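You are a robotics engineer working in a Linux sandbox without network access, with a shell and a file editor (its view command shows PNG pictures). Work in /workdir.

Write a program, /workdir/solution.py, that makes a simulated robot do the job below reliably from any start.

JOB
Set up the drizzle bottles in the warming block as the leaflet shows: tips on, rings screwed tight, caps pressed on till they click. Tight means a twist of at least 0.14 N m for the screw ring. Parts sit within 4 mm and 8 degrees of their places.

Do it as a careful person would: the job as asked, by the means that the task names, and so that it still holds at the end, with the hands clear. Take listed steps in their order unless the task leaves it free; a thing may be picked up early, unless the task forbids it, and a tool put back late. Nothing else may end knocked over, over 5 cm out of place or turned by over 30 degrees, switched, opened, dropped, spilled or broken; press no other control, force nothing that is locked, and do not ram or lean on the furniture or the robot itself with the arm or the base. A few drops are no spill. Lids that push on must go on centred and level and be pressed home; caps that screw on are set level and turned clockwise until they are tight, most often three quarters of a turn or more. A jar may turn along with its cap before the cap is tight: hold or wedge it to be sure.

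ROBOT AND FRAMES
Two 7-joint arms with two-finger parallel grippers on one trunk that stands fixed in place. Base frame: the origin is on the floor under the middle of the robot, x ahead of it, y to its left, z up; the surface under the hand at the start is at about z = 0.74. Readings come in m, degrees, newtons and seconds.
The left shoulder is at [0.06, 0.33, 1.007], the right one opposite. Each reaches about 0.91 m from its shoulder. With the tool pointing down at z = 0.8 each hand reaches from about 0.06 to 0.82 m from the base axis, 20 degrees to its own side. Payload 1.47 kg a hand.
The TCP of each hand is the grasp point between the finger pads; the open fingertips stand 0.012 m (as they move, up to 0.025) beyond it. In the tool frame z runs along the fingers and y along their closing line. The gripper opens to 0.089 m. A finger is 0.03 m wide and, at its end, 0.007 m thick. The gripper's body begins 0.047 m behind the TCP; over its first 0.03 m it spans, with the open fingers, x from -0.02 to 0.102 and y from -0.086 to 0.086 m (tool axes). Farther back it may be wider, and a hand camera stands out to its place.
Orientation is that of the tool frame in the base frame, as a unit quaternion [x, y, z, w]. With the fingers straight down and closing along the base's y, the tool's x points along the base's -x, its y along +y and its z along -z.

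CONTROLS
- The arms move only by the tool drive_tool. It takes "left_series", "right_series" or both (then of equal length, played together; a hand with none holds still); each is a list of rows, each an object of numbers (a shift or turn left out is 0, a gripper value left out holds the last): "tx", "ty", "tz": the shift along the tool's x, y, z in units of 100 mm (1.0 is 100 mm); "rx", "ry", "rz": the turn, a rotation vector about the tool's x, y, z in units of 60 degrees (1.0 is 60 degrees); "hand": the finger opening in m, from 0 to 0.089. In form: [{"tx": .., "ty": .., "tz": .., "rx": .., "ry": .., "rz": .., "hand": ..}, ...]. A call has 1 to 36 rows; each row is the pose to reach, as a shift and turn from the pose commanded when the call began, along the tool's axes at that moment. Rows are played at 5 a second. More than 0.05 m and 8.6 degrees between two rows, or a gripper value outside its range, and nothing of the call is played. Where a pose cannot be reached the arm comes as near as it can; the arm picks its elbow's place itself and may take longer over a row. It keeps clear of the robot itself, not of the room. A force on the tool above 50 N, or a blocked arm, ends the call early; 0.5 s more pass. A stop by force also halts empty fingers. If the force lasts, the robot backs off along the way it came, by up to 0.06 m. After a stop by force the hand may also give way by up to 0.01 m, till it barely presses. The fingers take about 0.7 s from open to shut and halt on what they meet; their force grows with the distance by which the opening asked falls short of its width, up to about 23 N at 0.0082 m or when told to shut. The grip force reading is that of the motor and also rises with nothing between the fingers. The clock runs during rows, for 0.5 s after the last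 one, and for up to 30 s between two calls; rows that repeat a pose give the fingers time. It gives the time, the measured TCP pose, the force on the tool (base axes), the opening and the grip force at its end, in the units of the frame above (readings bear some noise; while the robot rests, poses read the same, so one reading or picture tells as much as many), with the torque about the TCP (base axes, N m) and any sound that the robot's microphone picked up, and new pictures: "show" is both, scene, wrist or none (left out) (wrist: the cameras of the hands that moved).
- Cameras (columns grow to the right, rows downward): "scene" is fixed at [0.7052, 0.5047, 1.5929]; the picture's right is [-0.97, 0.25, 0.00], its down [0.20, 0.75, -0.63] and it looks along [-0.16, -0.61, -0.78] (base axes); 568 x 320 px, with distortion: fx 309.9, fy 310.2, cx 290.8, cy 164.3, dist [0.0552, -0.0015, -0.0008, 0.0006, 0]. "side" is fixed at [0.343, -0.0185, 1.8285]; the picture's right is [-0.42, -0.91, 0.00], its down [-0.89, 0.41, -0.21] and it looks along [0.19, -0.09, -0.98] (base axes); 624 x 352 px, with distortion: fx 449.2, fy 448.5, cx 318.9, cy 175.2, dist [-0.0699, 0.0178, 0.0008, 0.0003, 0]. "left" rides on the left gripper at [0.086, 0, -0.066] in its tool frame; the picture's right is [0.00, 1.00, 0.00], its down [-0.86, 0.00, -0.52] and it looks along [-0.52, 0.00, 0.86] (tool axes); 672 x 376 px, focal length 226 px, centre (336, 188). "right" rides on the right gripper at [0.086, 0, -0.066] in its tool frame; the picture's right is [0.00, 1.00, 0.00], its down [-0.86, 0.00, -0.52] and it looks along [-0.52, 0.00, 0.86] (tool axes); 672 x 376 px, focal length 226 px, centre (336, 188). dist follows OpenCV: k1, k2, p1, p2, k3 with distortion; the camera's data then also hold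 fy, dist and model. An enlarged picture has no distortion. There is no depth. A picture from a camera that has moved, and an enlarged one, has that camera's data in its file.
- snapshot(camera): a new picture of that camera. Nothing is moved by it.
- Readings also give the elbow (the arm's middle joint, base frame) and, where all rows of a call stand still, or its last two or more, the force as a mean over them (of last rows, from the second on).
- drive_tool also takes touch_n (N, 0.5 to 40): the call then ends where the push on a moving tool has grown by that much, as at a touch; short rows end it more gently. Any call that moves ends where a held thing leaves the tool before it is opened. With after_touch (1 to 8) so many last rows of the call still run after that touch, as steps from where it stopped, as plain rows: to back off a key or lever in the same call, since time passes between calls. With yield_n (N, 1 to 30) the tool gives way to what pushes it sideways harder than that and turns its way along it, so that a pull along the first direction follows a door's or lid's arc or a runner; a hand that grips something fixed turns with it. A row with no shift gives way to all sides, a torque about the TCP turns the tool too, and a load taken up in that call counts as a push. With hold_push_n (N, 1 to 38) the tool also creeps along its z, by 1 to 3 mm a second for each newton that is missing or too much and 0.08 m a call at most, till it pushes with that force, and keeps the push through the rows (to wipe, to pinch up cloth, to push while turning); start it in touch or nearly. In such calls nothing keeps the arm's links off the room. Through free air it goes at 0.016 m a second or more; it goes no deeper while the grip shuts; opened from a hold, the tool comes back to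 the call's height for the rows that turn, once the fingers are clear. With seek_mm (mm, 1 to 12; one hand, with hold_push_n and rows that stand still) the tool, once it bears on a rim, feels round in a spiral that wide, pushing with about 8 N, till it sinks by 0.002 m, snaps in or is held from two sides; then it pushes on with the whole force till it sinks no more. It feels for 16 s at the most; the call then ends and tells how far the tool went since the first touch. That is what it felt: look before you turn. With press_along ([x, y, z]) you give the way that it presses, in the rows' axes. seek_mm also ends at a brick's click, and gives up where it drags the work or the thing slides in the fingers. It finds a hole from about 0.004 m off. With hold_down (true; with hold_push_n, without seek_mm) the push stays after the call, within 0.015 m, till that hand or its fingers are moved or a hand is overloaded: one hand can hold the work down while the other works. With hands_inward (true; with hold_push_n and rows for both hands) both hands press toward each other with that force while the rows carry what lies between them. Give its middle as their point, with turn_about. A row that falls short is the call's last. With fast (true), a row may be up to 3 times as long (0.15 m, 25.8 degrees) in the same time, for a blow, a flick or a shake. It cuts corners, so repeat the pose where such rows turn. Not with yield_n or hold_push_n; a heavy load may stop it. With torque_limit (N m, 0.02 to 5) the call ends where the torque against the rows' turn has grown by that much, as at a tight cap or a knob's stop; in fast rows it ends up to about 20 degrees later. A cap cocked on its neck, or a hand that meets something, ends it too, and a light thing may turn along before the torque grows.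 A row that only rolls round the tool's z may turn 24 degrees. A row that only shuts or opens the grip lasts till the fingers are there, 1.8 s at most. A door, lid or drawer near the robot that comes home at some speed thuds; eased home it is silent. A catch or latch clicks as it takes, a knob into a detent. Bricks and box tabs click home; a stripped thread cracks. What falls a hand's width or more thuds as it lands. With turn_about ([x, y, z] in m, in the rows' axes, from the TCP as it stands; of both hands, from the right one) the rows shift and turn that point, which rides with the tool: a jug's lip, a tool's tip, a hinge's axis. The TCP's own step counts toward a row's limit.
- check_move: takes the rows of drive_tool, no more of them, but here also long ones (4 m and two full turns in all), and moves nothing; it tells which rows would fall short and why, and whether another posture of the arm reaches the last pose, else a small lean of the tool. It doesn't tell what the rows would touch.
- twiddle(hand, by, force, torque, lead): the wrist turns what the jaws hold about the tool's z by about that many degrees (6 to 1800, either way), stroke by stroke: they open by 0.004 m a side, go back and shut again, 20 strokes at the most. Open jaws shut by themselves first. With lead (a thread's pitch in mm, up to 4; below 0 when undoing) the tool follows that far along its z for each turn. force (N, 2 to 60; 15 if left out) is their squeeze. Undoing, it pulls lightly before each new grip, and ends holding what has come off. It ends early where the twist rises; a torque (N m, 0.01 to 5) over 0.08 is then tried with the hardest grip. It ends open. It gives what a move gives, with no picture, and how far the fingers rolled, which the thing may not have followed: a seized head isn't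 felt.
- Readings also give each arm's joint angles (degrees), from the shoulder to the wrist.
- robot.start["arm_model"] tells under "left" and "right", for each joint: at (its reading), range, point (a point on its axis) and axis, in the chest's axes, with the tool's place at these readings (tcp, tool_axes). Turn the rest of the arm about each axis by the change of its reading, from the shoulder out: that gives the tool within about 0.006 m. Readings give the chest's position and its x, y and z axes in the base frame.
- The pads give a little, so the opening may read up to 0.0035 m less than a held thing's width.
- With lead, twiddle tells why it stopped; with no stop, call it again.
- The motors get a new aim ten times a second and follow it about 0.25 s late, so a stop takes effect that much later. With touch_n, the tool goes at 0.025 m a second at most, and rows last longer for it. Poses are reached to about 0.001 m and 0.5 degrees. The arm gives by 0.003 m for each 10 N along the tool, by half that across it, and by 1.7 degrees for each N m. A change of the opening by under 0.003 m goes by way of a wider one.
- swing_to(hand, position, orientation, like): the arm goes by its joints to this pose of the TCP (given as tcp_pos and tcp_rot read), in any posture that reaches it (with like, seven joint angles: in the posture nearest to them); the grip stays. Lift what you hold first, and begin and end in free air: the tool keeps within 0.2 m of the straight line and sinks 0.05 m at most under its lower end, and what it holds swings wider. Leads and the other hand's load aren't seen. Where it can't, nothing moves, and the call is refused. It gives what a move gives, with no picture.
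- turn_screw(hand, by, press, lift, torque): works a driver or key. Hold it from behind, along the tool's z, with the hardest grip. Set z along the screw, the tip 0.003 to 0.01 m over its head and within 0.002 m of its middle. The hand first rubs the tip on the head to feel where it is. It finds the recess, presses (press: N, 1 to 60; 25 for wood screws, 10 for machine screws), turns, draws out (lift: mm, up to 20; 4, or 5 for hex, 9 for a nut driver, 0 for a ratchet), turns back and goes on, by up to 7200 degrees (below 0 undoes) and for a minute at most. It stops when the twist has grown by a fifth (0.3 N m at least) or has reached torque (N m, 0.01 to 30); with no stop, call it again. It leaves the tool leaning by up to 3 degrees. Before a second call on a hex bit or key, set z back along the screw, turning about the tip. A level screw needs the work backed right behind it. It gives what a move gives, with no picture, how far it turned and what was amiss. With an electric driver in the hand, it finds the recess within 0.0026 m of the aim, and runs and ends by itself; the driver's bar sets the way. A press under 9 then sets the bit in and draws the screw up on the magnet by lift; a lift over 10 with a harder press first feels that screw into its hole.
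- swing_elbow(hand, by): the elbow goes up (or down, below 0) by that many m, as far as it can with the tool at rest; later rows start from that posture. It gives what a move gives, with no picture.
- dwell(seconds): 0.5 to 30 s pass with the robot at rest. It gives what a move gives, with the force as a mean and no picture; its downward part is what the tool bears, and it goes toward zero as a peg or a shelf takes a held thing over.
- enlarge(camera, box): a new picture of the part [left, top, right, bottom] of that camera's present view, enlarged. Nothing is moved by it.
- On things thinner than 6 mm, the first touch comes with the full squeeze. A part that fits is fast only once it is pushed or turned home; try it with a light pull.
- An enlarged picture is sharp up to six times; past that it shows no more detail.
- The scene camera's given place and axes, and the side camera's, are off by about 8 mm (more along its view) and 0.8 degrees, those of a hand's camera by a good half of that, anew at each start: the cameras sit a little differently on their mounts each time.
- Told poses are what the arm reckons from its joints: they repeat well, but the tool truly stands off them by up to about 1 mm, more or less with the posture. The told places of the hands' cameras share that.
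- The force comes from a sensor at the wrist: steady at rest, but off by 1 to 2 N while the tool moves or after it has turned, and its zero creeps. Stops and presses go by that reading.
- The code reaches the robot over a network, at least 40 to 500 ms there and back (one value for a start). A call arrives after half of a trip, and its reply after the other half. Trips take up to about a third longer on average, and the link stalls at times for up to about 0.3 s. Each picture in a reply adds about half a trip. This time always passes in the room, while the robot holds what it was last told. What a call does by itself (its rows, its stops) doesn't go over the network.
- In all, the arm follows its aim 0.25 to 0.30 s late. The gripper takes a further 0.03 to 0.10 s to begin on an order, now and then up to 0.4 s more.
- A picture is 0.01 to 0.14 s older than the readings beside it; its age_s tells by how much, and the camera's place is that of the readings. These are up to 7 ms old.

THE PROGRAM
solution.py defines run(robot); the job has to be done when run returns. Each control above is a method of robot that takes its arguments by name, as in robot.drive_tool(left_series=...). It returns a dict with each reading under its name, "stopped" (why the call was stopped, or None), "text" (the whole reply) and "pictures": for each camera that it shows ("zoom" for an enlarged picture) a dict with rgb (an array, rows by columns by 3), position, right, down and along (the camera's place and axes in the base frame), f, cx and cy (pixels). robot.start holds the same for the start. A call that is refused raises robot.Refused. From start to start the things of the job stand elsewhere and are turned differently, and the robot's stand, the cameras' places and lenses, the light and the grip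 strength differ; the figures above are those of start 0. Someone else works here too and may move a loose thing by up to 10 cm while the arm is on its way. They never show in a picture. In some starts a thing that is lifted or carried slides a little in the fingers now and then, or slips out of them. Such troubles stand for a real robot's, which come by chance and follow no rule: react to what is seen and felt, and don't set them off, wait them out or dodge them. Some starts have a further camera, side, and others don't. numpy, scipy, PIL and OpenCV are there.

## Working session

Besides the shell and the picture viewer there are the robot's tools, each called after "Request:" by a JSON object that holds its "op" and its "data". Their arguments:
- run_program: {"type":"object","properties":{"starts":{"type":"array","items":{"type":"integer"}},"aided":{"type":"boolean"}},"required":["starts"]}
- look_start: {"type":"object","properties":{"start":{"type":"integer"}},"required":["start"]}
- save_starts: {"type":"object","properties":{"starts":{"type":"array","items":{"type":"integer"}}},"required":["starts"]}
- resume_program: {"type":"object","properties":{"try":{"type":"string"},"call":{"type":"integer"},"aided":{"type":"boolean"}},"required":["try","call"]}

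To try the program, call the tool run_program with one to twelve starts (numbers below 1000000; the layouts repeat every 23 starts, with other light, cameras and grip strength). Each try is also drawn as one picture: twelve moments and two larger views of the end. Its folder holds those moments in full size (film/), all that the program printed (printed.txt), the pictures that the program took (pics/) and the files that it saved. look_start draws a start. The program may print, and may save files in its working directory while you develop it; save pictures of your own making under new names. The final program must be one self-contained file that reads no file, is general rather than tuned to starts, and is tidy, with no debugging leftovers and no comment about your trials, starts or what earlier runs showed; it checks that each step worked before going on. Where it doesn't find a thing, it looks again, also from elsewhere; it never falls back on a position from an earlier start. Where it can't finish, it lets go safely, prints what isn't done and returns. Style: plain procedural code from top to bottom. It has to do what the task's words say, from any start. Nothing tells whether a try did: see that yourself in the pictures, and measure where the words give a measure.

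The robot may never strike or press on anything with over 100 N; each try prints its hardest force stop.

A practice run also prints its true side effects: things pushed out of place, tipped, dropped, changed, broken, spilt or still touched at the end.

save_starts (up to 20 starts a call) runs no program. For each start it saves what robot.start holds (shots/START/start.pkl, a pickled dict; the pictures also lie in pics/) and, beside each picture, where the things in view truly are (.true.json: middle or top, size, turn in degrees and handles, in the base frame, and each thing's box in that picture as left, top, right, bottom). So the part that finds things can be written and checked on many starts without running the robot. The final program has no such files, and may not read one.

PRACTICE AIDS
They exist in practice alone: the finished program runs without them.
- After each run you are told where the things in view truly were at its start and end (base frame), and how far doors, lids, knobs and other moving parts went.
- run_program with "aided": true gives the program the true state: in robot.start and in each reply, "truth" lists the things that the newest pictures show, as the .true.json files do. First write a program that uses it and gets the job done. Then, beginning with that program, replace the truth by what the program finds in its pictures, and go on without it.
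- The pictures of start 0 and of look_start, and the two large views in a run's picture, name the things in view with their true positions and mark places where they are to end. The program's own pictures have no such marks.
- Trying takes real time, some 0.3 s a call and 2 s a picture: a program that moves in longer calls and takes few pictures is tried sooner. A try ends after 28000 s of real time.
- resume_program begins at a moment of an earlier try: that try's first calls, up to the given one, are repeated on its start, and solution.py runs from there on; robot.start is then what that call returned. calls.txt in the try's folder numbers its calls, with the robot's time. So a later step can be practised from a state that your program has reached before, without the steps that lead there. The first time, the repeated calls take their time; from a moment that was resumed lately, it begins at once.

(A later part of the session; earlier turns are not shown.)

```bash
cd /workdir/dev; ls -la . src; wc -l src/*; cat src/p10_base.py src/p20_edges.py
```

```text
.:
total 3296
drwxr-xr-x 3 agent agent    4096 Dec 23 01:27 .
drwxr-xr-x 7 agent agent    4096 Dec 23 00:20 ..
-rw-r--r-- 1 agent agent    2752 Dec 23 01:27 a.txt
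-rw-r--r-- 1 agent agent    2785 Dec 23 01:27 b.txt
-rw-r--r-- 1 agent agent    2228 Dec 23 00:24 base0.py
-rw-r--r-- 1 agent agent    2502 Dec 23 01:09 c.txt
-rw-r--r-- 1 agent agent     457 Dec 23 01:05 cache_0.pkl
-rw-r--r-- 1 agent agent     457 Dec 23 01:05 cache_11.pkl
-rw-r--r-- 1 agent agent     457 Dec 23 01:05 cache_13.pkl
-rw-r--r-- 1 agent agent     457 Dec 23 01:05 cache_14.pkl
-rw-r--r-- 1 agent agent     457 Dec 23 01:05 cache_15.pkl
-rw-r--r-- 1 agent agent     457 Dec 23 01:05 cache_16.pkl
-rw-r--r-- 1 agent agent     457 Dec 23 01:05 cache_2.pkl
-rw-r--r-- 1 agent agent     457 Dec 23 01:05 cache_22.pkl
-rw-r--r-- 1 agent agent     457 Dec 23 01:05 cache_4.pkl
-rw-r--r-- 1 agent agent     457 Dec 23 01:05 cache_5.pkl
-rw-r--r-- 1 agent agent     457 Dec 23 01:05 cache_8.pkl
-rw-r--r-- 1 agent agent     457 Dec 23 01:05 cache_9.pkl
-rw-r--r-- 1 agent agent     328 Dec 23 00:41 dbg.py
-rw-r--r-- 1 agent agent     276 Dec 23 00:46 ds.py
-rw-r--r-- 1 agent agent    1887 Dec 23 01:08 lib.py
-rw-r--r-- 1 agent agent 1125543 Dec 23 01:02 m1.png
-rw-r--r-- 1 agent agent 2053337 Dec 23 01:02 m2.png
-rw-r--r-- 1 agent agent     804 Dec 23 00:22 mont.py
-rw-r--r-- 1 agent agent    1094 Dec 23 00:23 prof.py
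drwxr-xr-x 2 agent agent    4096 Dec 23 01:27 src
-rw-r--r-- 1 agent agent     734 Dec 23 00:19 t1.py
-rw-r--r-- 1 agent agent   30585 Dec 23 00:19 t1.txt
-rw-r--r-- 1 agent agent    1018 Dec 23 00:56 t10.py
-rw-r--r-- 1 agent agent     446 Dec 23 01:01 t11.py
-rw-r--r-- 1 agent agent     934 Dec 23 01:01 t12.py
-rw-r--r-- 1 agent agent    1237 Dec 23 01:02 t13.py
-rw-r--r-- 1 agent agent    1063 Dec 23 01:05 t14.py
-rw-r--r-- 1 agent agent    2625 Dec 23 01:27 t15.py
-rw-r--r-- 1 agent agent    1032 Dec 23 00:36 t2.py
-rw-r--r-- 1 agent agent     861 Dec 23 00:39 t3.py
-rw-r--r-- 1 agent agent     852 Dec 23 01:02 t4.py
-rw-r--r-- 1 agent agent     150 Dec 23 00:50 t5.py
-rw-r--r-- 1 agent agent     578 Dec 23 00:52 t6.py
-rw-r--r-- 1 agent agent    1536 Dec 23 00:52 t7.py
-rw-r--r-- 1 agent agent    1450 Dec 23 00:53 t8.py
-rw-r--r-- 1 agent agent     841 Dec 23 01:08 t9.py

src:
total 76
drwxr-xr-x 2 agent agent  4096 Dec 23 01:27 .
drwxr-xr-x 3 agent agent  4096 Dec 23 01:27 ..
-rw-r--r-- 1 agent agent  8953 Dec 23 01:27 p10_base.py
-rw-r--r-- 1 agent agent 11679 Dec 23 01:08 p20_edges.py
-rw-r--r-- 1 agent agent  4260 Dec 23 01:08 p22_block.py
-rw-r--r-- 1 agent agent 11901 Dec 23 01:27 p25_find.py
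-rw-r--r-- 1 agent agent  8933 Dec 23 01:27 p30_motion.py
-rw-r--r-- 1 agent agent 10215 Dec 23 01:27 p40_plan.py
  202 src/p10_base.py
  224 src/p20_edges.py
   78 src/p22_block.py
  235 src/p25_find.py
  198 src/p30_motion.py
  191 src/p40_plan.py
 1128 total
"""Sets up the drizzle bottles in the warming block: bottles, tips, screw rings, caps."""
import functools
import itertools

import cv2
import numpy as np
from scipy.spatial.transform import Rotation

# ---------------------------------------------------------------------------------------------
# Measures (m) of the set and of the robot
# ---------------------------------------------------------------------------------------------
HANDS = ("left", "right")
SIDE = {"left": 1, "right": -1}
UP = np.array([0.0, 0.0, 1.0])
TABLE_Z = 0.74
BOARD_SIZE = np.array([0.30, 0.74, 0.012])
BOARD_AHEAD = 0.06
BLOCK_SIZE = np.array([0.080, 0.236, 0.056])
WELL_PITCH, WELL_MOUTH, WELL_DEPTH = 0.076, 0.049, 0.042

# Outlines of the round parts as (radius, height over the foot), from the foot up.
PROFILE = {
    "bottle": [(0.021, 0.082), (0.0193, 0.0885), (0.013, 0.0945), (0.0128, 0.113), (0.0088, 0.113),
               (0.0088, 0.117), (0.0071, 0.120)],
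    "tip": [(0.0125, 0.0), (0.0125, 0.0015), (0.0104, 0.0015), (0.0104, 0.015), (0.005, 0.032),
            (0.003, 0.032), (0.003, 0.0387), (0.002, 0.040)],
    "ring": [(0.01805, 0.0), (0.01805, 0.019), (0.0169, 0.020)],
    "cap": [(0.00695, 0.0), (0.0069, 0.0158), (0.0055, 0.018)],
}
# Circles on them that show as edges even inside the silhouette.
CREASES = {
    "bottle": [(0.0071, 0.120), (0.0128, 0.113)],
    "tip": [(0.0125, 0.0015), (0.01045, 0.0015), (0.005, 0.032), (0.002, 0.040), (0.0096, 0.0)],
    "ring": [(0.0109, 0.020), (0.0169, 0.020), (0.01805, 0.0), (0.0149, 0.0)],
    "cap": [(0.00695, 0.0), (0.0038, 0.0), (0.0055, 0.018)],
}
HEIGHT = {"bottle": 0.120, "tip": 0.040, "ring": 0.020, "cap": 0.018}
RADIUS = {"bottle": 0.022, "tip": 0.0125, "ring": 0.018, "cap": 0.007}
BODY_HEIGHT = 0.082
WIDTH = {"bottle": 0.044, "tip": 0.0208, "ring": 0.036, "cap": 0.014}
REST_TILTS = {"bottle": (0, 90), "tip": (0, 107), "ring": (0, 90, 180), "cap": (0, 90, 180)}

# The parts in the leaflet's order, with the height of each one's foot over the bottle's foot.
SEAT = {"bottle": 0.0, "tip": 0.113, "ring": 0.098, "cap": 0.145}
THREAD_START, THREAD_PITCH = 0.107, 0.002
TIGHT = 0.2

CAMERA_AT = np.array([0.086, 0.0, -0.066])
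CAMERA_AXES = np.array([[0.0, -0.856, -0.517], [1.0, 0.0, 0.0], [0.0, -0.517, 0.856]])
WIDE_OPEN = 0.089

world = {}


# ---------------------------------------------------------------------------------------------
# Geometry
# ---------------------------------------------------------------------------------------------
def length(v):
    return np.linalg.norm(v, axis=-1)


def unit(v):
    v = np.asarray(v, float)
    return v / np.maximum(length(v), 1e-12)[..., None]


def dot(a, b):
    return np.sum(a * b, axis=-1)


def apply(rot, v):
    return np.einsum("...ij,...j->...i", rot, v)


def turn(axis, degrees):
    """Rotation matrices about unit axes; axes and angles broadcast."""
    cross = np.cross(np.eye(3), np.asarray(axis, float)[..., None, :])
    angle = np.radians(degrees)[..., None, None]
    return np.eye(3) + np.sin(angle) * cross + (1 - np.cos(angle)) * (cross @ cross)


def angle_about(axis, a, b):
    """The turn about axis, in degrees, that brings a toward b."""
    return np.degrees(np.arctan2(dot(axis, np.cross(a, b)), dot(a, b) - dot(a, axis) * dot(b, axis)))


def angle_between(a, b):
    return np.degrees(np.arccos(np.clip(dot(unit(a), unit(b)), -1, 1)))


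def wrap(degrees, period=360.0):
    return (degrees + period / 2) % period - period / 2


def frame(rot=np.eye(3), at=(0.0, 0.0, 0.0)):
    """4 x 4 poses from rotations and places."""
    rot, at = np.asarray(rot, float), np.asarray(at, float)
    pose = np.zeros(np.broadcast_shapes(rot.shape[:-2], at.shape[:-1]) + (4, 4))
    pose[..., :3, :3], pose[..., :3, 3], pose[..., 3, 3] = rot, at, 1.0
    return pose


def inverse(pose):
    back = np.swapaxes(pose[..., :3, :3], -1, -2)
    return frame(back, -apply(back, pose[..., :3, 3]))


def place(pose, points):
    """Points (n x 3) of a pose's own frame in the outer frame."""
    return np.asarray(points) @ np.swapaxes(pose[..., :3, :3], -1, -2) + pose[..., None, :3, 3]


def shifted(pose, by):
    return frame(pose[..., :3, :3], pose[..., :3, 3] + by)


def backed_off(pose, by):
    return shifted(pose, -by * pose[..., :3, 2])


def tool_axes(heading, lean):
    """Fingers down, the camera on the side of heading; the fingers lean that way by lean degrees."""
    return turn(UP, heading) @ turn([0, 1, 0], -np.asarray(lean, float)) @ np.diag([1.0, -1.0, -1.0])


# ---------------------------------------------------------------------------------------------
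# Arm kinematics
# ---------------------------------------------------------------------------------------------
def load_arms(start):
    chest = frame(np.array(start["chest axes"]).T, start["chest position"])
    world["arms"] = {}
    for hand in HANDS:
        model = start["arm_model"][hand]
        axes = Rotation.from_matrix(np.array(model["tool_axes"]).T).as_matrix()
        world["arms"][hand] = dict(
            at=np.array(model["at"]), range=np.array(model["range"]), point=place(chest, model["point"]),
            axis=unit(model["axis"]) @ chest[:3, :3].T, tool=chest @ frame(axes, model["tcp"]))


def joint_motion(arm, joint, change):
    rot = turn(arm["axis"][joint], change)
    return frame(rot, arm["point"][joint] - rot @ arm["point"][joint])


def forward(hand, joints):
    """Tool pose, elbow and wrist for joint angles."""
    arm = world["arms"][hand]
    pose, marks = frame(), []
    for joint in range(7):
        pose = pose @ joint_motion(arm, joint, joints[..., joint] - arm["at"][joint])
        marks.append(place(pose, arm["point"][joint:joint + 1])[..., 0, :])
    return pose @ arm["tool"], marks[3], marks[4]


def solve_turn(axis, a, b, value):
    """Both turns of a about axis after which its dot product with b is value (NaN where none)."""
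    along = dot(a, axis) * dot(b, axis)
    size = np.hypot(dot(a, b) - along, dot(axis, np.cross(a, b)))
    with np.errstate(invalid="ignore", divide="ignore"):
        spread = np.degrees(np.arccos((value - along) / size))
    return angle_about(axis, a, b) + np.stack([spread, -spread])


def postures(hand, poses, near=None):
    """For each tool pose the handiest joint angles and how awkward they are (inf: out of reach).

    With near, the way from those joint angles counts too."""
    arm = world["arms"][hand]
    axis, shoulder, elbow, wrist = arm["axis"], arm["point"][0], arm["point"][3], arm["point"][4]
    roll = np.arange(-160.0, 161.0, 5.0) - arm["at"][6]
    six = (poses @ inverse(arm["tool"]))[:, None] @ joint_motion(arm, 6, -roll)
    reach = place(six, [wrist])[..., 0, :] - shoulder
    bends = solve_turn(axis[3], wrist - elbow, shoulder - elbow,
                       (length(wrist - elbow) ** 2 + length(shoulder - elbow) ** 2 - length(reach) ** 2) / 2)
    bend = np.where(wrap(bends[0] + arm["at"][3]) > wrap(bends[1] + arm["at"][3]), bends[0], bends[1])
    bent = turn(axis[3], bend)
    own_reach = apply(bent, wrist - elbow) + elbow - shoulder
    aim = turn(unit(np.cross(own_reach, reach)), angle_between(own_reach, reach))
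    hinge = apply(six[..., :3, :3], axis[5])
    swivel = solve_turn(unit(reach), apply(aim @ bent, axis[4]), hinge, axis[4] @ axis[5])
    upper = turn(unit(reach), swivel) @ aim
    rest = np.swapaxes(upper @ bent, -1, -2) @ six[..., :3, :3]
    fifth = angle_about(axis[4], axis[5], apply(rest, axis[5]))
    sixth = angle_about(axis[5], axis[4], apply(turn(axis[4], -fifth) @ rest, axis[4]))
    upper_axis = apply(upper, axis[2])
    second = solve_turn(axis[1], axis[2], axis[0], upper_axis @ axis[0])
    first = angle_about(axis[0], apply(turn(axis[1], second), axis[2]), upper_axis)
    third = angle_about(axis[2], axis[1], apply(turn(axis[1], -second) @ turn(axis[0], -first) @ upper, axis[1]))
    joints = wrap(np.stack(np.broadcast_arrays(first, second, third, bend, fifth, sixth, roll), -1) + arm["at"])
    slack = np.minimum(joints - arm["range"][:, 0], arm["range"][:, 1] - joints)
    elbow_at = apply(upper, elbow - shoulder)
    hoist = dot(unit(np.cross(np.cross(reach, elbow_at), reach)), unit(np.cross(np.cross(reach, UP), reach)))
    cost = (3.0 * (1 - hoist) + np.sum(np.clip(1 - slack / 50.0, 0, 1) ** 2, -1) * 2.0
            + np.clip((length(reach) - 0.59) / 0.04, 0, None) ** 2 + np.clip(1 - np.abs(joints[..., 5]) / 25, 0, 1)
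            + 0.3 * np.sum((joints[..., [0, 2, 4]] / 120.0) ** 2, -1))
    if near is not None:
        cost = cost + np.sum(((joints - np.reshape(near, (-1, 1, 7))) / 40.0) ** 2, -1)
    fits = (slack.min(-1) > 10) & (length(reach) < 0.640) & (hoist > 0.2) & np.isfinite(cost)
    cost = np.moveaxis(np.where(fits, cost, np.inf), 2, 0).reshape(len(poses), -1)
    joints = np.moveaxis(joints, 2, 0).reshape(len(poses), -1, 7)
    best = np.arange(len(poses)), cost.argmin(1)
    return np.nan_to_num(joints[best]), cost[best]


# ---------------------------------------------------------------------------------------------
# Pictures and the edges in them
# ---------------------------------------------------------------------------------------------
def told_camera(picture):
    axes = Rotation.from_matrix(np.array([picture["right"], picture["down"], picture["along"]]).T).as_matrix()
    return frame(axes, picture["position"])


def make_view(picture, hand, opening):
    """A hand camera's picture with its colour gradients, scaled by brightness and grain."""
    colour = cv2.GaussianBlur(picture["rgb"].astype(np.float32), (0, 0), 0.9)
    level = cv2.GaussianBlur(colour.mean(2), (0, 0), 4.0)[..., None] + 25.0
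    gx = cv2.Sobel(colour, cv2.CV_32F, 1, 0) / (8 * level)
    gy = cv2.Sobel(colour, cv2.CV_32F, 0, 1) / (8 * level)
    tensor = np.dstack([dot(gx, gx), dot(gx, gy), dot(gy, gy)])
    grain = np.median(tensor[..., 0] + tensor[..., 2])
    told = told_camera(picture)
    return dict(hand=hand, told=told, tool=told @ inverse(world["on_tool"][hand]), opening=opening, colour=colour,
                f=picture["f"], middle=np.array([picture["cx"], picture["cy"]]) - 0.5,
                tensor=tensor / (8.0 * grain + 3e-4), blinds=[])


def camera_of(view):
    return view["told"] @ world["mount"][view["hand"]]


def pixels(view, seen):
    """Pixel places of points given in the camera's frame."""
    return seen[..., :2] / np.maximum(seen[..., 2:], 1e-3) * view["f"] + view["middle"]


def project(view, points):
    return pixels(view, place(inverse(camera_of(view)), points))


def in_picture(view, uv, border=3):
    rows, columns = view["colour"].shape[:2]
    return (uv.min(-1) > border) & (uv[..., 0] < columns - 1 - border) & (uv[..., 1] < rows - 1 - border)


def sample(image, uv):
    """Image values at a two-dimensional array of pixel places."""
    return cv2.remap(image, uv.astype(np.float32), None, cv2.INTER_LINEAR)


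def edge_strength(tensor, normal):
    """How strong an edge across normal is; edges that run another way count for nothing."""
    nx, ny = normal[..., 0], normal[..., 1]
    across = tensor[..., 0] * nx * nx + 2 * tensor[..., 1] * nx * ny + tensor[..., 2] * ny * ny
    return np.maximum(0, 4 * across - 3 * (tensor[..., 0] + tensor[..., 2]))


def finger_boxes(tool, opening):
    """The fingers and their links as boxes (pose, half sizes)."""
    end, pad = fingertip(opening), opening / 2
    return [(tool @ frame(at=[0, side * (pad + out), end - back]), half) for side in (-1, 1)
            for out, back, half in ((0.004, 0.022, [0.0165, 0.0036, 0.0235]), (0.009, 0.033, [0.012, 0.006, 0.023]),
                                    (0.02, 0.062, [0.017, 0.023, 0.022]))]


def hidden(points, eye, boxes):
    """Which points have a box between them and the eye."""
    if not boxes:
        return np.zeros(len(points), bool)
    into = inverse(np.array([pose for pose, _ in boxes]))
    half = np.array([half for _, half in boxes])[:, None]
    start = place(into, points)
    way = place(into, [eye]) - start
    way = np.where(np.abs(way) < 1e-9, 1e-9, way)
    near, far = (-np.sign(way) * half - start) / way, (np.sign(way) * half - start) / way
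    return (np.maximum(near.max(-1), 0) < np.minimum(far.min(-1), 1)).any(0)


def hidden_in(view, points, boxes):
    """Which points the fingers, what they hold or the boxes hide in a view."""
    return hidden(points, camera_of(view)[:3, 3], finger_boxes(view["tool"], view["opening"]) + view["blinds"] + boxes)


def segments(starts, ends, spacing):
    """Points along straight edges, with their directions."""
    counts = np.ceil(length(ends - starts) / spacing).astype(int)
    index = np.repeat(np.arange(len(counts)), counts)
    share = (np.arange(counts.sum()) - np.repeat(np.cumsum(counts) - counts, counts) + 0.5) / counts[index]
    return starts[index] + share[:, None] * (ends - starts)[index], unit(ends - starts)[index]


def rectangle(middle, half):
    corners = np.array([[1, 1, 0], [-1, 1, 0], [-1, -1, 0], [1, -1, 0]]) * [half[0], half[1], 0] + middle
    return corners, np.roll(corners, -1, 0)


def block_outline(eye, spacing):
    """The edges of the block's top face; each has that face on its left."""
    loops = [rectangle([0, 0, 0], BLOCK_SIZE / 2)]
    loops += [rectangle([0, k * WELL_PITCH, 0], [WELL_MOUTH / 2] * 2)[::-1] for k in (-1, 0, 1)]
    return segments(np.vstack([a for a, _ in loops]), np.vstack([b for _, b in loops]), 0.003)


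def body_outline(eye, spacing):
    """The silhouette of a bottle's rounded square body."""
    rounding = 0.005
    half, middle = np.array([RADIUS["bottle"]] * 2 + [BODY_HEIGHT / 2]) - rounding, UP * BODY_HEIGHT / 2
    starts, ends = [], []
    for (a, b, c), sb, sc in itertools.product(((0, 1, 2), (1, 2, 0), (2, 0, 1)), (-1, 1), (-1, 1)):
        along, nb, nc = np.eye(3)[a], sb * np.eye(3)[b], sc * np.eye(3)[c]
        at = middle + nb * half[b] + nc * half[c]
        if ((eye - at) @ nb) * ((eye - at) @ nc) < 0:
            at = at + rounding * unit(nb * abs((eye - at) @ nc) + nc * abs((eye - at) @ nb))
            starts.append(at - along * half[a])
            ends.append(at + along * half[a])
    return segments(np.array(starts), np.array(ends), spacing)


def part_edges(kind, eye, spacing):
    """Points and directions of a part's silhouette and creases as seen from eye, all in the part's frame."""
    profile = np.array(PROFILE[kind])
    radius, height = profile[:, 0], profile[:, 1]
    closed = np.vstack([[0, height[0]], profile, [0, height[-1]]])
    normals = unit(np.diff(closed, axis=0)[:, ::-1] * [1, -1])
    circles = np.vstack([profile, np.reshape(CREASES[kind], (-1, 2))])
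    counts = np.ceil(2 * np.pi * circles[:, 0] / spacing).astype(int) + 2
    index = np.repeat(np.arange(len(circles)), counts)
    angle = np.concatenate([np.arange(n) * 2 * np.pi / n for n in counts])
    out = np.c_[np.cos(angle), np.sin(angle), np.zeros(len(angle))]
    points, tangents = out * circles[index, :1] + UP * circles[index, 1:], np.cross(UP, out)
    sight = np.c_[dot(eye - points, out), (eye - points)[:, 2]]
    corner = np.minimum(index, len(profile) - 1)
    keep = (index >= len(profile)) | (dot(sight, normals[corner]) * dot(sight, normals[corner + 1]) < 0)
    pieces = [(points[keep], tangents[keep])]
    side = normals[1:-1]
    with np.errstate(divide="ignore", invalid="ignore"):
        graze = np.arccos((radius[:-1] - side[:, 1] / side[:, 0] * (eye[2] - height[:-1])) / np.hypot(*eye[:2]))
    walls = np.tile(np.flatnonzero(np.isfinite(graze)), 2)
    angle = np.arctan2(eye[1], eye[0]) + graze[walls] * np.repeat([1, -1], len(walls) // 2)
    out = np.c_[np.cos(angle), np.sin(angle), np.zeros(len(angle))]
    pieces.append(segments(*(out * radius[k, None] + UP * height[k, None] for k in (walls, walls + 1)), spacing))
    if kind == "bottle":
        pieces.append(body_outline(eye, 2 * spacing))
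    return np.vstack([p for p, _ in pieces]), np.vstack([t for _, t in pieces])


def within_part(kind, points):
    radius, height = np.array(PROFILE[kind]).T
    solid = np.interp(points[..., 2], height + np.arange(len(height)) * 1e-6, radius, left=0, right=0)
    within = length(points[..., :2]) < solid - 0.0002
    if kind == "bottle":
        within |= (np.abs(points - UP * BODY_HEIGHT / 2) < [0.0203, 0.0203, BODY_HEIGHT / 2 - 0.001]).all(-1)
    return within


def outline_of(layers):
    """The function that gives the visible edges of parts stacked on one axis; layers is {kind: height of its foot}."""
    def outline(eye, spacing):
        edges = [(part_edges(kind, eye - UP * z, spacing), z) for kind, z in layers.items()]
        points, tangents = np.vstack([p + UP * z for (p, _), z in edges]), np.vstack([t for (_, t), _ in edges])
        depths = np.geomspace(0.0004, 1.2 * max(HEIGHT[kind] for kind in layers), 22)
        probes = points[:, None] + unit(eye - points)[:, None] * depths[:, None]
        covered = np.any([within_part(kind, probes - UP * z).any(1) for kind, z in layers.items()], 0)
        return points[~covered], tangents[~covered]
    return outline


def visible_edges(view, outline, to_camera, boxes, sparse=1.0):
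    """The outline's points that the view shows, their pixel places and the normals there."""
    eye = inverse(to_camera)[:3, 3]
    points, tangents = outline(eye, sparse * max(0.0012, 2.5 * length(eye) / view["f"]))
    uv = pixels(view, place(to_camera, points))
    run = unit(pixels(view, place(to_camera, points + 1e-4 * tangents)) - uv)
    keep = in_picture(view, uv) & ~hidden_in(view, place(camera_of(view) @ to_camera, points), boxes)
    return points[keep], uv[keep], (run[:, ::-1] * [1, -1])[keep], keep.mean()


def edge_peaks(view, uv, normal, reach):
    """Offsets and weights (0 to 1) of the edges found along each normal."""
    steps = np.arange(-reach - 1, reach + 2.0)
    strength = edge_strength(sample(view["tensor"], uv[:, None] + steps[:, None] * normal[:, None]), normal[:, None])
    low, mid, high = np.sqrt(strength[:, :-2]), np.sqrt(strength[:, 1:-1]), np.sqrt(strength[:, 2:])
    peak = (mid > low) & (mid >= high)
    offset = steps[1:-1] + np.where(peak, 0.5 * (high - low) / np.maximum(2 * mid - low - high, 1e-6), 0)
    return offset, peak * mid ** 2 / (1 + mid ** 2)


def even_share(found, normal):
    """The share of an outline that lies on edges, counting the direction with the least support most."""
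    angle = np.arctan2(normal[:, 1], normal[:, 0])
    weight = np.cos(angle - np.arange(6)[:, None] * np.pi / 6) ** 8
    return (2 * np.min((weight @ found + found.mean()) / (weight.sum(1) + 1)) + found.mean()) / 3


def fit_edges(views, outline, to_camera, spread, widths, boxes=()):
    """Finds the parameters with which to_camera(parameters, view) lays the outline on the views' edges.

    spread is how far each parameter may be off; widths (m at the model) narrow the search step by step.
    Returns the parameters and the share of the outline that lies on edges."""
    spread = np.asarray(spread, float)
    x, share = np.zeros(len(spread)), 0.0
    for width in widths:
        poses, terms = np.vstack([x, x + np.diag(spread) * 0.01]), []
        for view in views:
            moved = to_camera(poses, view)
            points, uv, normal, shown = visible_edges(view, outline, moved[0], list(boxes))
            if len(points) >= 8:
                sigma = max(0.8, width * view["f"] / length(moved[0, :3, 3]))
                slopes = dot(pixels(view, place(moved[1:], points)) - uv, normal).T * 100
                terms.append((slopes, sigma, normal, shown) + edge_peaks(view, uv, normal, int(2.5 * sigma) + 1))
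        step = np.zeros(len(spread))
        for _ in range(5):
            stiffness, pull, support, in_sight = np.eye(len(spread)), -x / spread, 0.0, 0.0
            for slopes, sigma, normal, shown, offset, weight in terms:
                near = weight * np.exp(-0.5 * ((offset - (slopes @ step)[:, None]) / sigma) ** 2)
                trust = near.sum(1) / (near.sum(1) + 0.25) / sigma ** 2 * min(1.0, 16 / len(near))
                stiffness += slopes.T @ (slopes * trust[:, None])
                pull += slopes.T @ (trust * (near * offset).sum(1) / (near.sum(1) + 1e-9))
                support, in_sight = support + shown * even_share(near.max(1), normal), in_sight + shown
            step = np.linalg.solve(stiffness, pull)
        x, share = x + step * spread, support / max(in_sight, 0.4 + 0.3 * len(terms))
    return x, share


def nudge(x):
    """Poses from shifts (m) and turns (degrees), six numbers each."""
    return frame(Rotation.from_rotvec(x[..., 3:6], degrees=True).as_matrix(), x[..., :3])
```

```bash
cd /workdir/dev; cat src/p22_block.py src/p25_find.py
```

```text
# ---------------------------------------------------------------------------------------------
# The block, its labels, and the hand cameras' true places on their mounts
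# ---------------------------------------------------------------------------------------------
def block_at(block, x):
    """The block's pose after shifts along x, y, z and a turn about z."""
    return block @ nudge(x @ np.eye(6)[[0, 1, 2, 5]])


def fit_block(views, block, spread, boxes=()):
    """The block's pose fitted to the views, or None if it isn't near the given one."""
    x, share = fit_edges(views, block_outline, lambda x, view: inverse(camera_of(view)) @ block_at(block, x),
                         spread, [0.004, 0.003, 0.002, 0.001, 0.0005], boxes)
    return block_at(block, x) if share > 0.5 else None


def spot_block(view, boxes=()):
    """The pose of the block's top from the edges of its face and wells, or None."""
    top, cell, found = TABLE_Z + BOARD_SIZE[2] + BLOCK_SIZE[2], 0.002, []
    grid = np.stack(np.meshgrid(np.arange(-0.4, 0.4, cell), np.arange(-0.4, 0.4, cell), [0.0], indexing="ij"), -1)
    points, tangents = block_outline(None, None)
    middle = np.ceil(BLOCK_SIZE[:2] / 2 / cell).astype(int)
    stencils = np.zeros((2, *(2 * middle + 1)), np.float32)
    stencils[(slice(None), *(np.round(points[:, :2] / cell).astype(int) + middle).T)] = np.cross(UP, tangents).T[:2]
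    for yaw in range(-45, 46, 3):
        plane = frame(turn(UP, yaw), [0.6, 0.03, top])
        uv = project(view, place(plane, grid.reshape(-1, 3))).reshape(len(grid), -1, 2)
        shade = cv2.GaussianBlur(np.log(sample(view["colour"], uv).mean(2) + 10), (0, 0), 1.0)
        slopes = np.tanh(np.array(np.gradient(shade)) / 0.06) * in_picture(view, uv, 8)
        worth = sum(cv2.filter2D(slope, -1, stencil) for slope, stencil in zip(slopes, stencils)) / len(points)
        found.append((worth.max(), plane @ frame(at=grid[np.unravel_index(worth.argmax(), worth.shape)][0])))
    worth, pose = max(found, key=lambda entry: entry[0])
    if worth < 0.45:
        return None
    x, _ = fit_edges([view], block_outline, lambda x, view: inverse(camera_of(view)) @ block_at(pose, x),
                     [0.01, 0.01, 0.01, 4.0], [0.004, 0.003, 0.002, 0.001], boxes)
    return shifted(block_at(pose, x), -x[2] * UP)


def calibrate(hand, views, block):
    """Fits the camera's place on its mount and the block's pose to views of the block. Returns that pose or None."""
    x, share = fit_edges(views, block_outline,
                         lambda x, view: inverse(view["told"] @ nudge(x[..., :6])) @ block_at(block, x[..., 6:]),
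                         [0.005, 0.005, 0.008, 0.6, 0.6, 0.6, 0.01, 0.01, 0.001, 2.0],
                         [0.01, 0.008, 0.006, 0.004, 0.002, 0.001, 0.0005, 0.0005])
    if share < 0.5:
        return None
    world["mount"][hand] = nudge(x[:6])
    return block_at(block, x[6:])


def colours_at(views, points, normals, boxes):
    """The colours of surface points wherever a view faces them."""
    colours = []
    for view in views:
        uv = project(view, points)
        facing = dot(unit(camera_of(view)[:3, 3] - points), normals) > 0.2
        colours += list(sample(view["colour"], uv[None])[0][facing & in_picture(view, uv)
                                                            & ~hidden_in(view, points, boxes)] + 1.0)
    return np.reshape(colours, (-1, 3))


def pinkness(colour):
    return np.log(np.sqrt(colour[..., 0] * colour[..., 2]) / colour[..., 1])


def read_labels(views, boxes):
    """The colour that the label under each well names, from right to left, or None if they don't show."""
    patch = np.array([[-BLOCK_SIZE[0] / 2 - 0.001, y, z] for y in (-0.012, 0, 0.012) for z in (-0.017, -0.022)])
    seen = [colours_at(views, place(world["block"], patch + [0, k * WELL_PITCH, 0]), -world["block"][:3, 0], boxes)
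            for k in (-1, 0, 1)]
    if min(len(colours) for colours in seen) < 3:
        return None
    colours = np.array([np.median(colours, 0) for colours in seen])
    dark = colours.sum(1).argmin()
    pink = np.argmax(np.where(np.arange(3) == dark, -np.inf, pinkness(colours)))
    return ["dark" if k == dark else "pink" if k == pink else "white" for k in range(3)]


# ---------------------------------------------------------------------------------------------
# Finding the loose parts
# ---------------------------------------------------------------------------------------------
LEAST_SHARE = {"bottle": 0.3, "tip": 0.22, "ring": 0.33, "cap": 0.28}


def resting_turns(kind):
    """The ways a part may stand, lie or lean, as rotations."""
    tilts = {"bottle": {0: range(0, 90, 15), 90: range(0, 360, 8)},
             "tip": {0: [0], 107: range(0, 360, 18)},
             "ring": {0: [0], 180: [0], 22: range(0, 360, 45), 40: range(0, 360, 40), 90: range(0, 360, 20)},
             "cap": {0: [0], 180: [0], 90: range(0, 360, 24)}}[kind]
    return np.array([turn(UP, yaw) @ turn([0, 1, 0], tilt) for tilt in tilts for yaw in tilts[tilt]])


def lowest(kind, pose):
    """The height of a part's lowest point."""
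    upward = pose[..., 2, :3]
    if kind == "bottle":
        return (pose[..., 2, 3] + RADIUS[kind] * -np.abs(upward[..., :2]).sum(-1)
                + np.minimum(0, BODY_HEIGHT * upward[..., 2]))
    radius, height = np.array(PROFILE[kind]).T
    return pose[..., 2, 3] + np.min(upward[..., 2:] * height - length(upward[..., :2])[..., None] * radius, -1)


def centre_of(part):
    return place(part["pose"], [UP * HEIGHT[part["kind"]] / 2])[0]


def anchor_of(kind):
    """The point of a part by which it is spotted."""
    return UP * (0.105 if kind == "bottle" else HEIGHT[kind] / 2)


def inside(box, points, margin=0.0):
    """Which points lie over or under a box."""
    return (np.abs(place(inverse(box[0]), points)[..., :2]) < np.asarray(box[1])[:2] + margin).all(-1)


def floors_near(spot, reach):
    """The heights of the surfaces within reach of a spot."""
    board = world["board"], BOARD_SIZE / 2
    there = [not inside(board, [spot], -reach)[0], inside(board, [spot], reach)[0], inside(block_box(), [spot])[0]]
    return np.array([TABLE_Z, TABLE_Z + BOARD_SIZE[2], TABLE_Z + BOARD_SIZE[2] + BLOCK_SIZE[2]])[there]


def edge_maps(view):
    """Coarse maps of how near an edge lies, for eight directions, and the size of their cells in pixels."""
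    if "maps" not in view:
        camera = camera_of(view)
        cell = max(1, round(0.0011 * view["f"] * -camera[2, 2] / (camera[2, 3] - TABLE_Z)))
        maps = []
        for angle in np.arange(8) * np.pi / 8:
            strength = edge_strength(view["tensor"], np.array([np.cos(angle), np.sin(angle)], np.float32))
            strength = cv2.dilate(strength / (2 + strength), np.ones((cell, cell), np.uint8))
            maps.append(cv2.GaussianBlur(strength[cell // 2::cell, cell // 2::cell], (0, 0), 0.9))
        view["maps"] = np.array(maps), cell
    return view["maps"]


def busy_spots(views, height, middle, half, boxes, most):
    """Places at a height where all views show edges that run several ways."""
    grid = np.stack(np.meshgrid(*(np.arange(m - h, m + h, 0.004) for m, h in zip(middle, half)), [height],
                                indexing="ij"), -1)[:, :, 0]
    total, count = np.zeros(grid.shape[:2]), np.zeros(grid.shape[:2])
    for view in views:
        if "busy" not in view:
            energy = view["tensor"][..., :1] + view["tensor"][..., 2:]
            mean = cv2.GaussianBlur(view["tensor"] * energy / (2 + energy ** 2), (0, 0), 5.0 * edge_maps(view)[1])
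            view["busy"] = (mean[..., 0] + mean[..., 2]) / 2 - np.hypot((mean[..., 0] - mean[..., 2]) / 2, mean[..., 1])
        uv = project(view, grid)
        shown = in_picture(view, uv, 6) & ~hidden_in(view, grid.reshape(-1, 3), boxes).reshape(total.shape)
        total += shown * np.log(np.maximum(sample(view["busy"], uv), 0) + 0.004)
        count += shown
    busy = np.exp(total / np.maximum(count, 1)) * (count > 0)
    peaks = (busy == cv2.dilate(busy, np.ones((5, 5), np.uint8))) & (busy > 0.03)
    return list(grid[peaks][np.argsort(-busy[peaks])[:45]])


def views_on(views, spot, boxes):
    """The three views that look most steeply down on a spot."""
    good = [view for view in views
            if in_picture(view, project(view, [spot]), 8)[0] and not hidden_in(view, spot[None], boxes)[0]]
    return sorted(good, key=lambda view: unit(spot - camera_of(view)[:3, 3])[2])[:3]


def fit_stack(views, layers, pose, pivot, spread, widths, boxes, floor=None):
    """Fits the pose of the lowest of some stacked parts; spread is for shifts, and for turns about the pivot height.

    With floor, the part rests at that height."""
    kind, middle = next(iter(layers)), frame(at=UP * pivot)

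    def pose_at(x):
        moved = shifted(pose @ middle @ nudge(x * [0, 0, 0, 1, 1, 1]) @ inverse(middle), x[..., :3])
        return moved if floor is None else shifted(moved, (floor + x[..., 2] - lowest(kind, moved))[..., None] * UP)

    spread = np.array(spread) * ([1] * 5 + [1 if kind == "bottle" else 0.01])
    x, share = fit_edges(views, outline_of(layers), lambda x, view: inverse(camera_of(view)) @ pose_at(x),
                         spread, widths, boxes)
    return dict(kind=kind, pose=pose_at(x), share=share, floor=floor)


def fit_part(views, kind, pose, spread, widths, boxes, floor=None):
    return fit_stack(views, {kind: 0.0}, pose, HEIGHT[kind] / 2, spread, widths, boxes, floor)


def best_of(fits):
    return max(fits, key=lambda part: part["share"], default=None)


def scan(views, kind, spot, reach, boxes):
    """Tries every resting pose of a kind of part around spot (for a bottle: its neck) and fits the best ones."""
    steps = np.arange(-reach, reach + 0.001, 0.002)
    grid = np.array(list(itertools.product(spot[0] + steps, spot[1] + steps, floors_near(spot, reach + 0.02))))
    anchor, outline, ranked = anchor_of(kind), outline_of({kind: 0.0}), []
    for rot in resting_turns(kind):
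        rise = (rot @ anchor)[2] - lowest(kind, frame(rot))
        if np.abs(grid[:, 2] + rise - spot[2]).min() > 0.045:
            continue
        anchors = grid + UP * rise
        total, count = np.zeros(len(grid)), 0
        for view in views:
            to_camera = inverse(camera_of(view)) @ frame(rot, anchors.mean(0) - rot @ anchor)
            _, uv, normal, _ = visible_edges(view, outline, to_camera, boxes, 1.6)
            maps, cell = edge_maps(view)
            shift = project(view, anchors) - project(view, [anchors.mean(0)])
            u, v = np.moveaxis(((uv[:, None] + shift + 0.5) / cell).astype(int), -1, 0)
            bins = np.round(np.arctan2(normal[:, 1], normal[:, 0]) * 8 / np.pi).astype(int) % 8
            total += maps[bins[:, None], v.clip(0, maps.shape[1] - 1), u.clip(0, maps.shape[2] - 1)].sum(0)
            count += len(uv)
        best = total.argmax()
        ranked.append((total[best] / (count + 10), frame(rot, anchors[best] - rot @ anchor), grid[best, 2]))
    ranked.sort(key=lambda entry: -entry[0])
    return [fit_part(views, kind, pose, [0.004, 0.004, 0.002, 8, 8, 8], [0.002, 0.0015, 0.001, 0.0005, 0.0003], boxes, floor)
            for worth, pose, floor in ranked[:4] if worth > 0.17]


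def polish(views, fits, boxes):
    """The best of some fits after each has been shaken out of near misses and tried end for end."""
    dice, kind, better = np.random.default_rng(0), fits[0]["kind"], []
    flips = [frame()] + [frame(turn([0, 1, 0], 180), UP * HEIGHT[kind])] * (180 in REST_TILTS[kind])
    for part, flip in itertools.product(fits, flips):
        for _ in range(4):
            shaken = part["pose"] @ flip @ nudge(dice.normal(size=6) * [0.0007, 0.0007, 0.0007, 3, 3, 1])
            better.append(fit_part(views, kind, shaken, [0.003, 0.003, 0.002, 6, 6, 6],
                                   [0.0007, 0.0005, 0.0003, 0.0002], boxes, part["floor"]))
    return best_of(fits + better)


def tilt_of(pose):
    return angle_between(pose[:3, 2], UP)


def squared_up(part):
    """A part's pose with its y level and, if it nearly stands or lies flat, doing so exactly."""
    kind, pose = part["kind"], part["pose"]
    tilt = tilt_of(pose)
    tilt = next((rest for rest in REST_TILTS[kind] if abs(rest - tilt) < 10), tilt)
    ahead = pose[:3, 0] if tilt in (0, 180) else pose[:3, 2]
    rot = turn(UP, np.degrees(np.arctan2(ahead[1], ahead[0]))) @ turn([0, 1, 0], tilt)
    return frame(rot, centre_of(part) - rot[:, 2] * HEIGHT[kind] / 2)


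def colour_name(views, part, boxes):
    """What a part's colour says it is: a bottle's filling, else whether it's the colour of its kind."""
    kind, pose = part["kind"], part["pose"]
    out = apply(turn(UP, np.arange(0, 360, 90)), [1.0, 0.0, 0.0])

    def wall(radius, heights):
        points = np.vstack([out * radius + UP * z for z in heights])
        return colours_at(views, place(pose, points), np.tile(out, (len(heights), 1)) @ pose[:3, :3].T, boxes)

    def ends(radius):
        return np.vstack([colours_at(views, place(pose, out * radius + UP * z), way * pose[:3, 2], boxes)
                          for z, way in ((0.0, -1), (HEIGHT[kind], 1))])

    if kind == "bottle":
        body, neck = wall(0.022, (0.015, 0.03, 0.045, 0.06, 0.072)), wall(0.0128, (0.1, 0.105, 0.11))
        if min(len(body), len(neck)) < 2:
            return "unknown"
        body, neck = np.median(body, 0), np.median(neck, 0)
        return "dark" if body.sum() < 0.55 * neck.sum() else "pink" if pinkness(body / neck) > 0.09 else "white"
    if kind == "tip":
        return "steel"
    colours = np.vstack([wall(RADIUS[kind], [HEIGHT[kind] / 2]), ends(RADIUS[kind] * (0.87 if kind == "ring" else 0.7))])
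    if len(colours) < 2:
        return None
    if kind == "cap":
        red, green, blue = np.log(colours).T
        return "red" if np.percentile(red - green - 0.5 * np.abs(green - blue), 70) > 0.55 else None
    light = np.percentile(colours, 75, axis=0)
    return "white" if light.min() > 80 and light.min() > 0.68 * light.max() else None


def collides(part, other):
    """Whether two parts would have to overlap."""
    return clearance(part["pose"], part_balls(part["kind"]) * [1, 1, 1, 0.45], part_boxes(other)) < 0


def boxes_of(parts):
    return [block_box()] + [box for part in parts for box in part_boxes(part)]


def doubt(part):
    """How much to distrust a find because closer looks found nothing of its kind there."""
    return 0.15 * sum(kind == part["kind"] and length(at - centre_of(part)) < 0.015 for kind, at in world["mirages"])


def find_parts(views, known):
    """The parts that the views show on the table or on the block, apart from the known ones."""
    far, found = world["board"][0, 3] + BOARD_SIZE[0] / 2 + 0.02, []
    table = [(far + 0.26) / 2, world["board"][1, 3]], [(far - 0.26) / 2, 0.6]
    for kind in ("bottle", "ring", "cap", "tip"):
        missing, boxes, fits = 3 - sum(part["kind"] == kind for part in known), boxes_of(known + found), []
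        if not missing:
            continue
        spots = busy_spots(views, TABLE_Z + 0.022, *table, boxes, 45)
        if kind == "bottle":
            spots += busy_spots(views, TABLE_Z + 0.12, *table, boxes, 15)
        else:
            spots += busy_spots(views, TABLE_Z + 0.078, world["block"][:2, 3], BLOCK_SIZE[:2] / 2, boxes, 4 * len(known[:3]))
        for spot in spots:
            best = views_on(views, spot, boxes)
            fits += [best_of(scan(best, kind, spot, 0.012, boxes))] if best else []
        for part in sorted(filter(None, fits), key=lambda part: doubt(part) - part["share"]):
            if missing and part["share"] > LEAST_SHARE[kind] and not any(collides(part, other) for other in known + found):
                if tilt_of(part["pose"]) > 8 and kind == "ring":
                    part = polish(views_on(views, centre_of(part), boxes) or views, [part], boxes)
                part.update(pose=squared_up(part), colour=colour_name(views, part, boxes), well=None)
                if part["colour"]:
                    found.append(part)
                    missing -= 1
    return found
```

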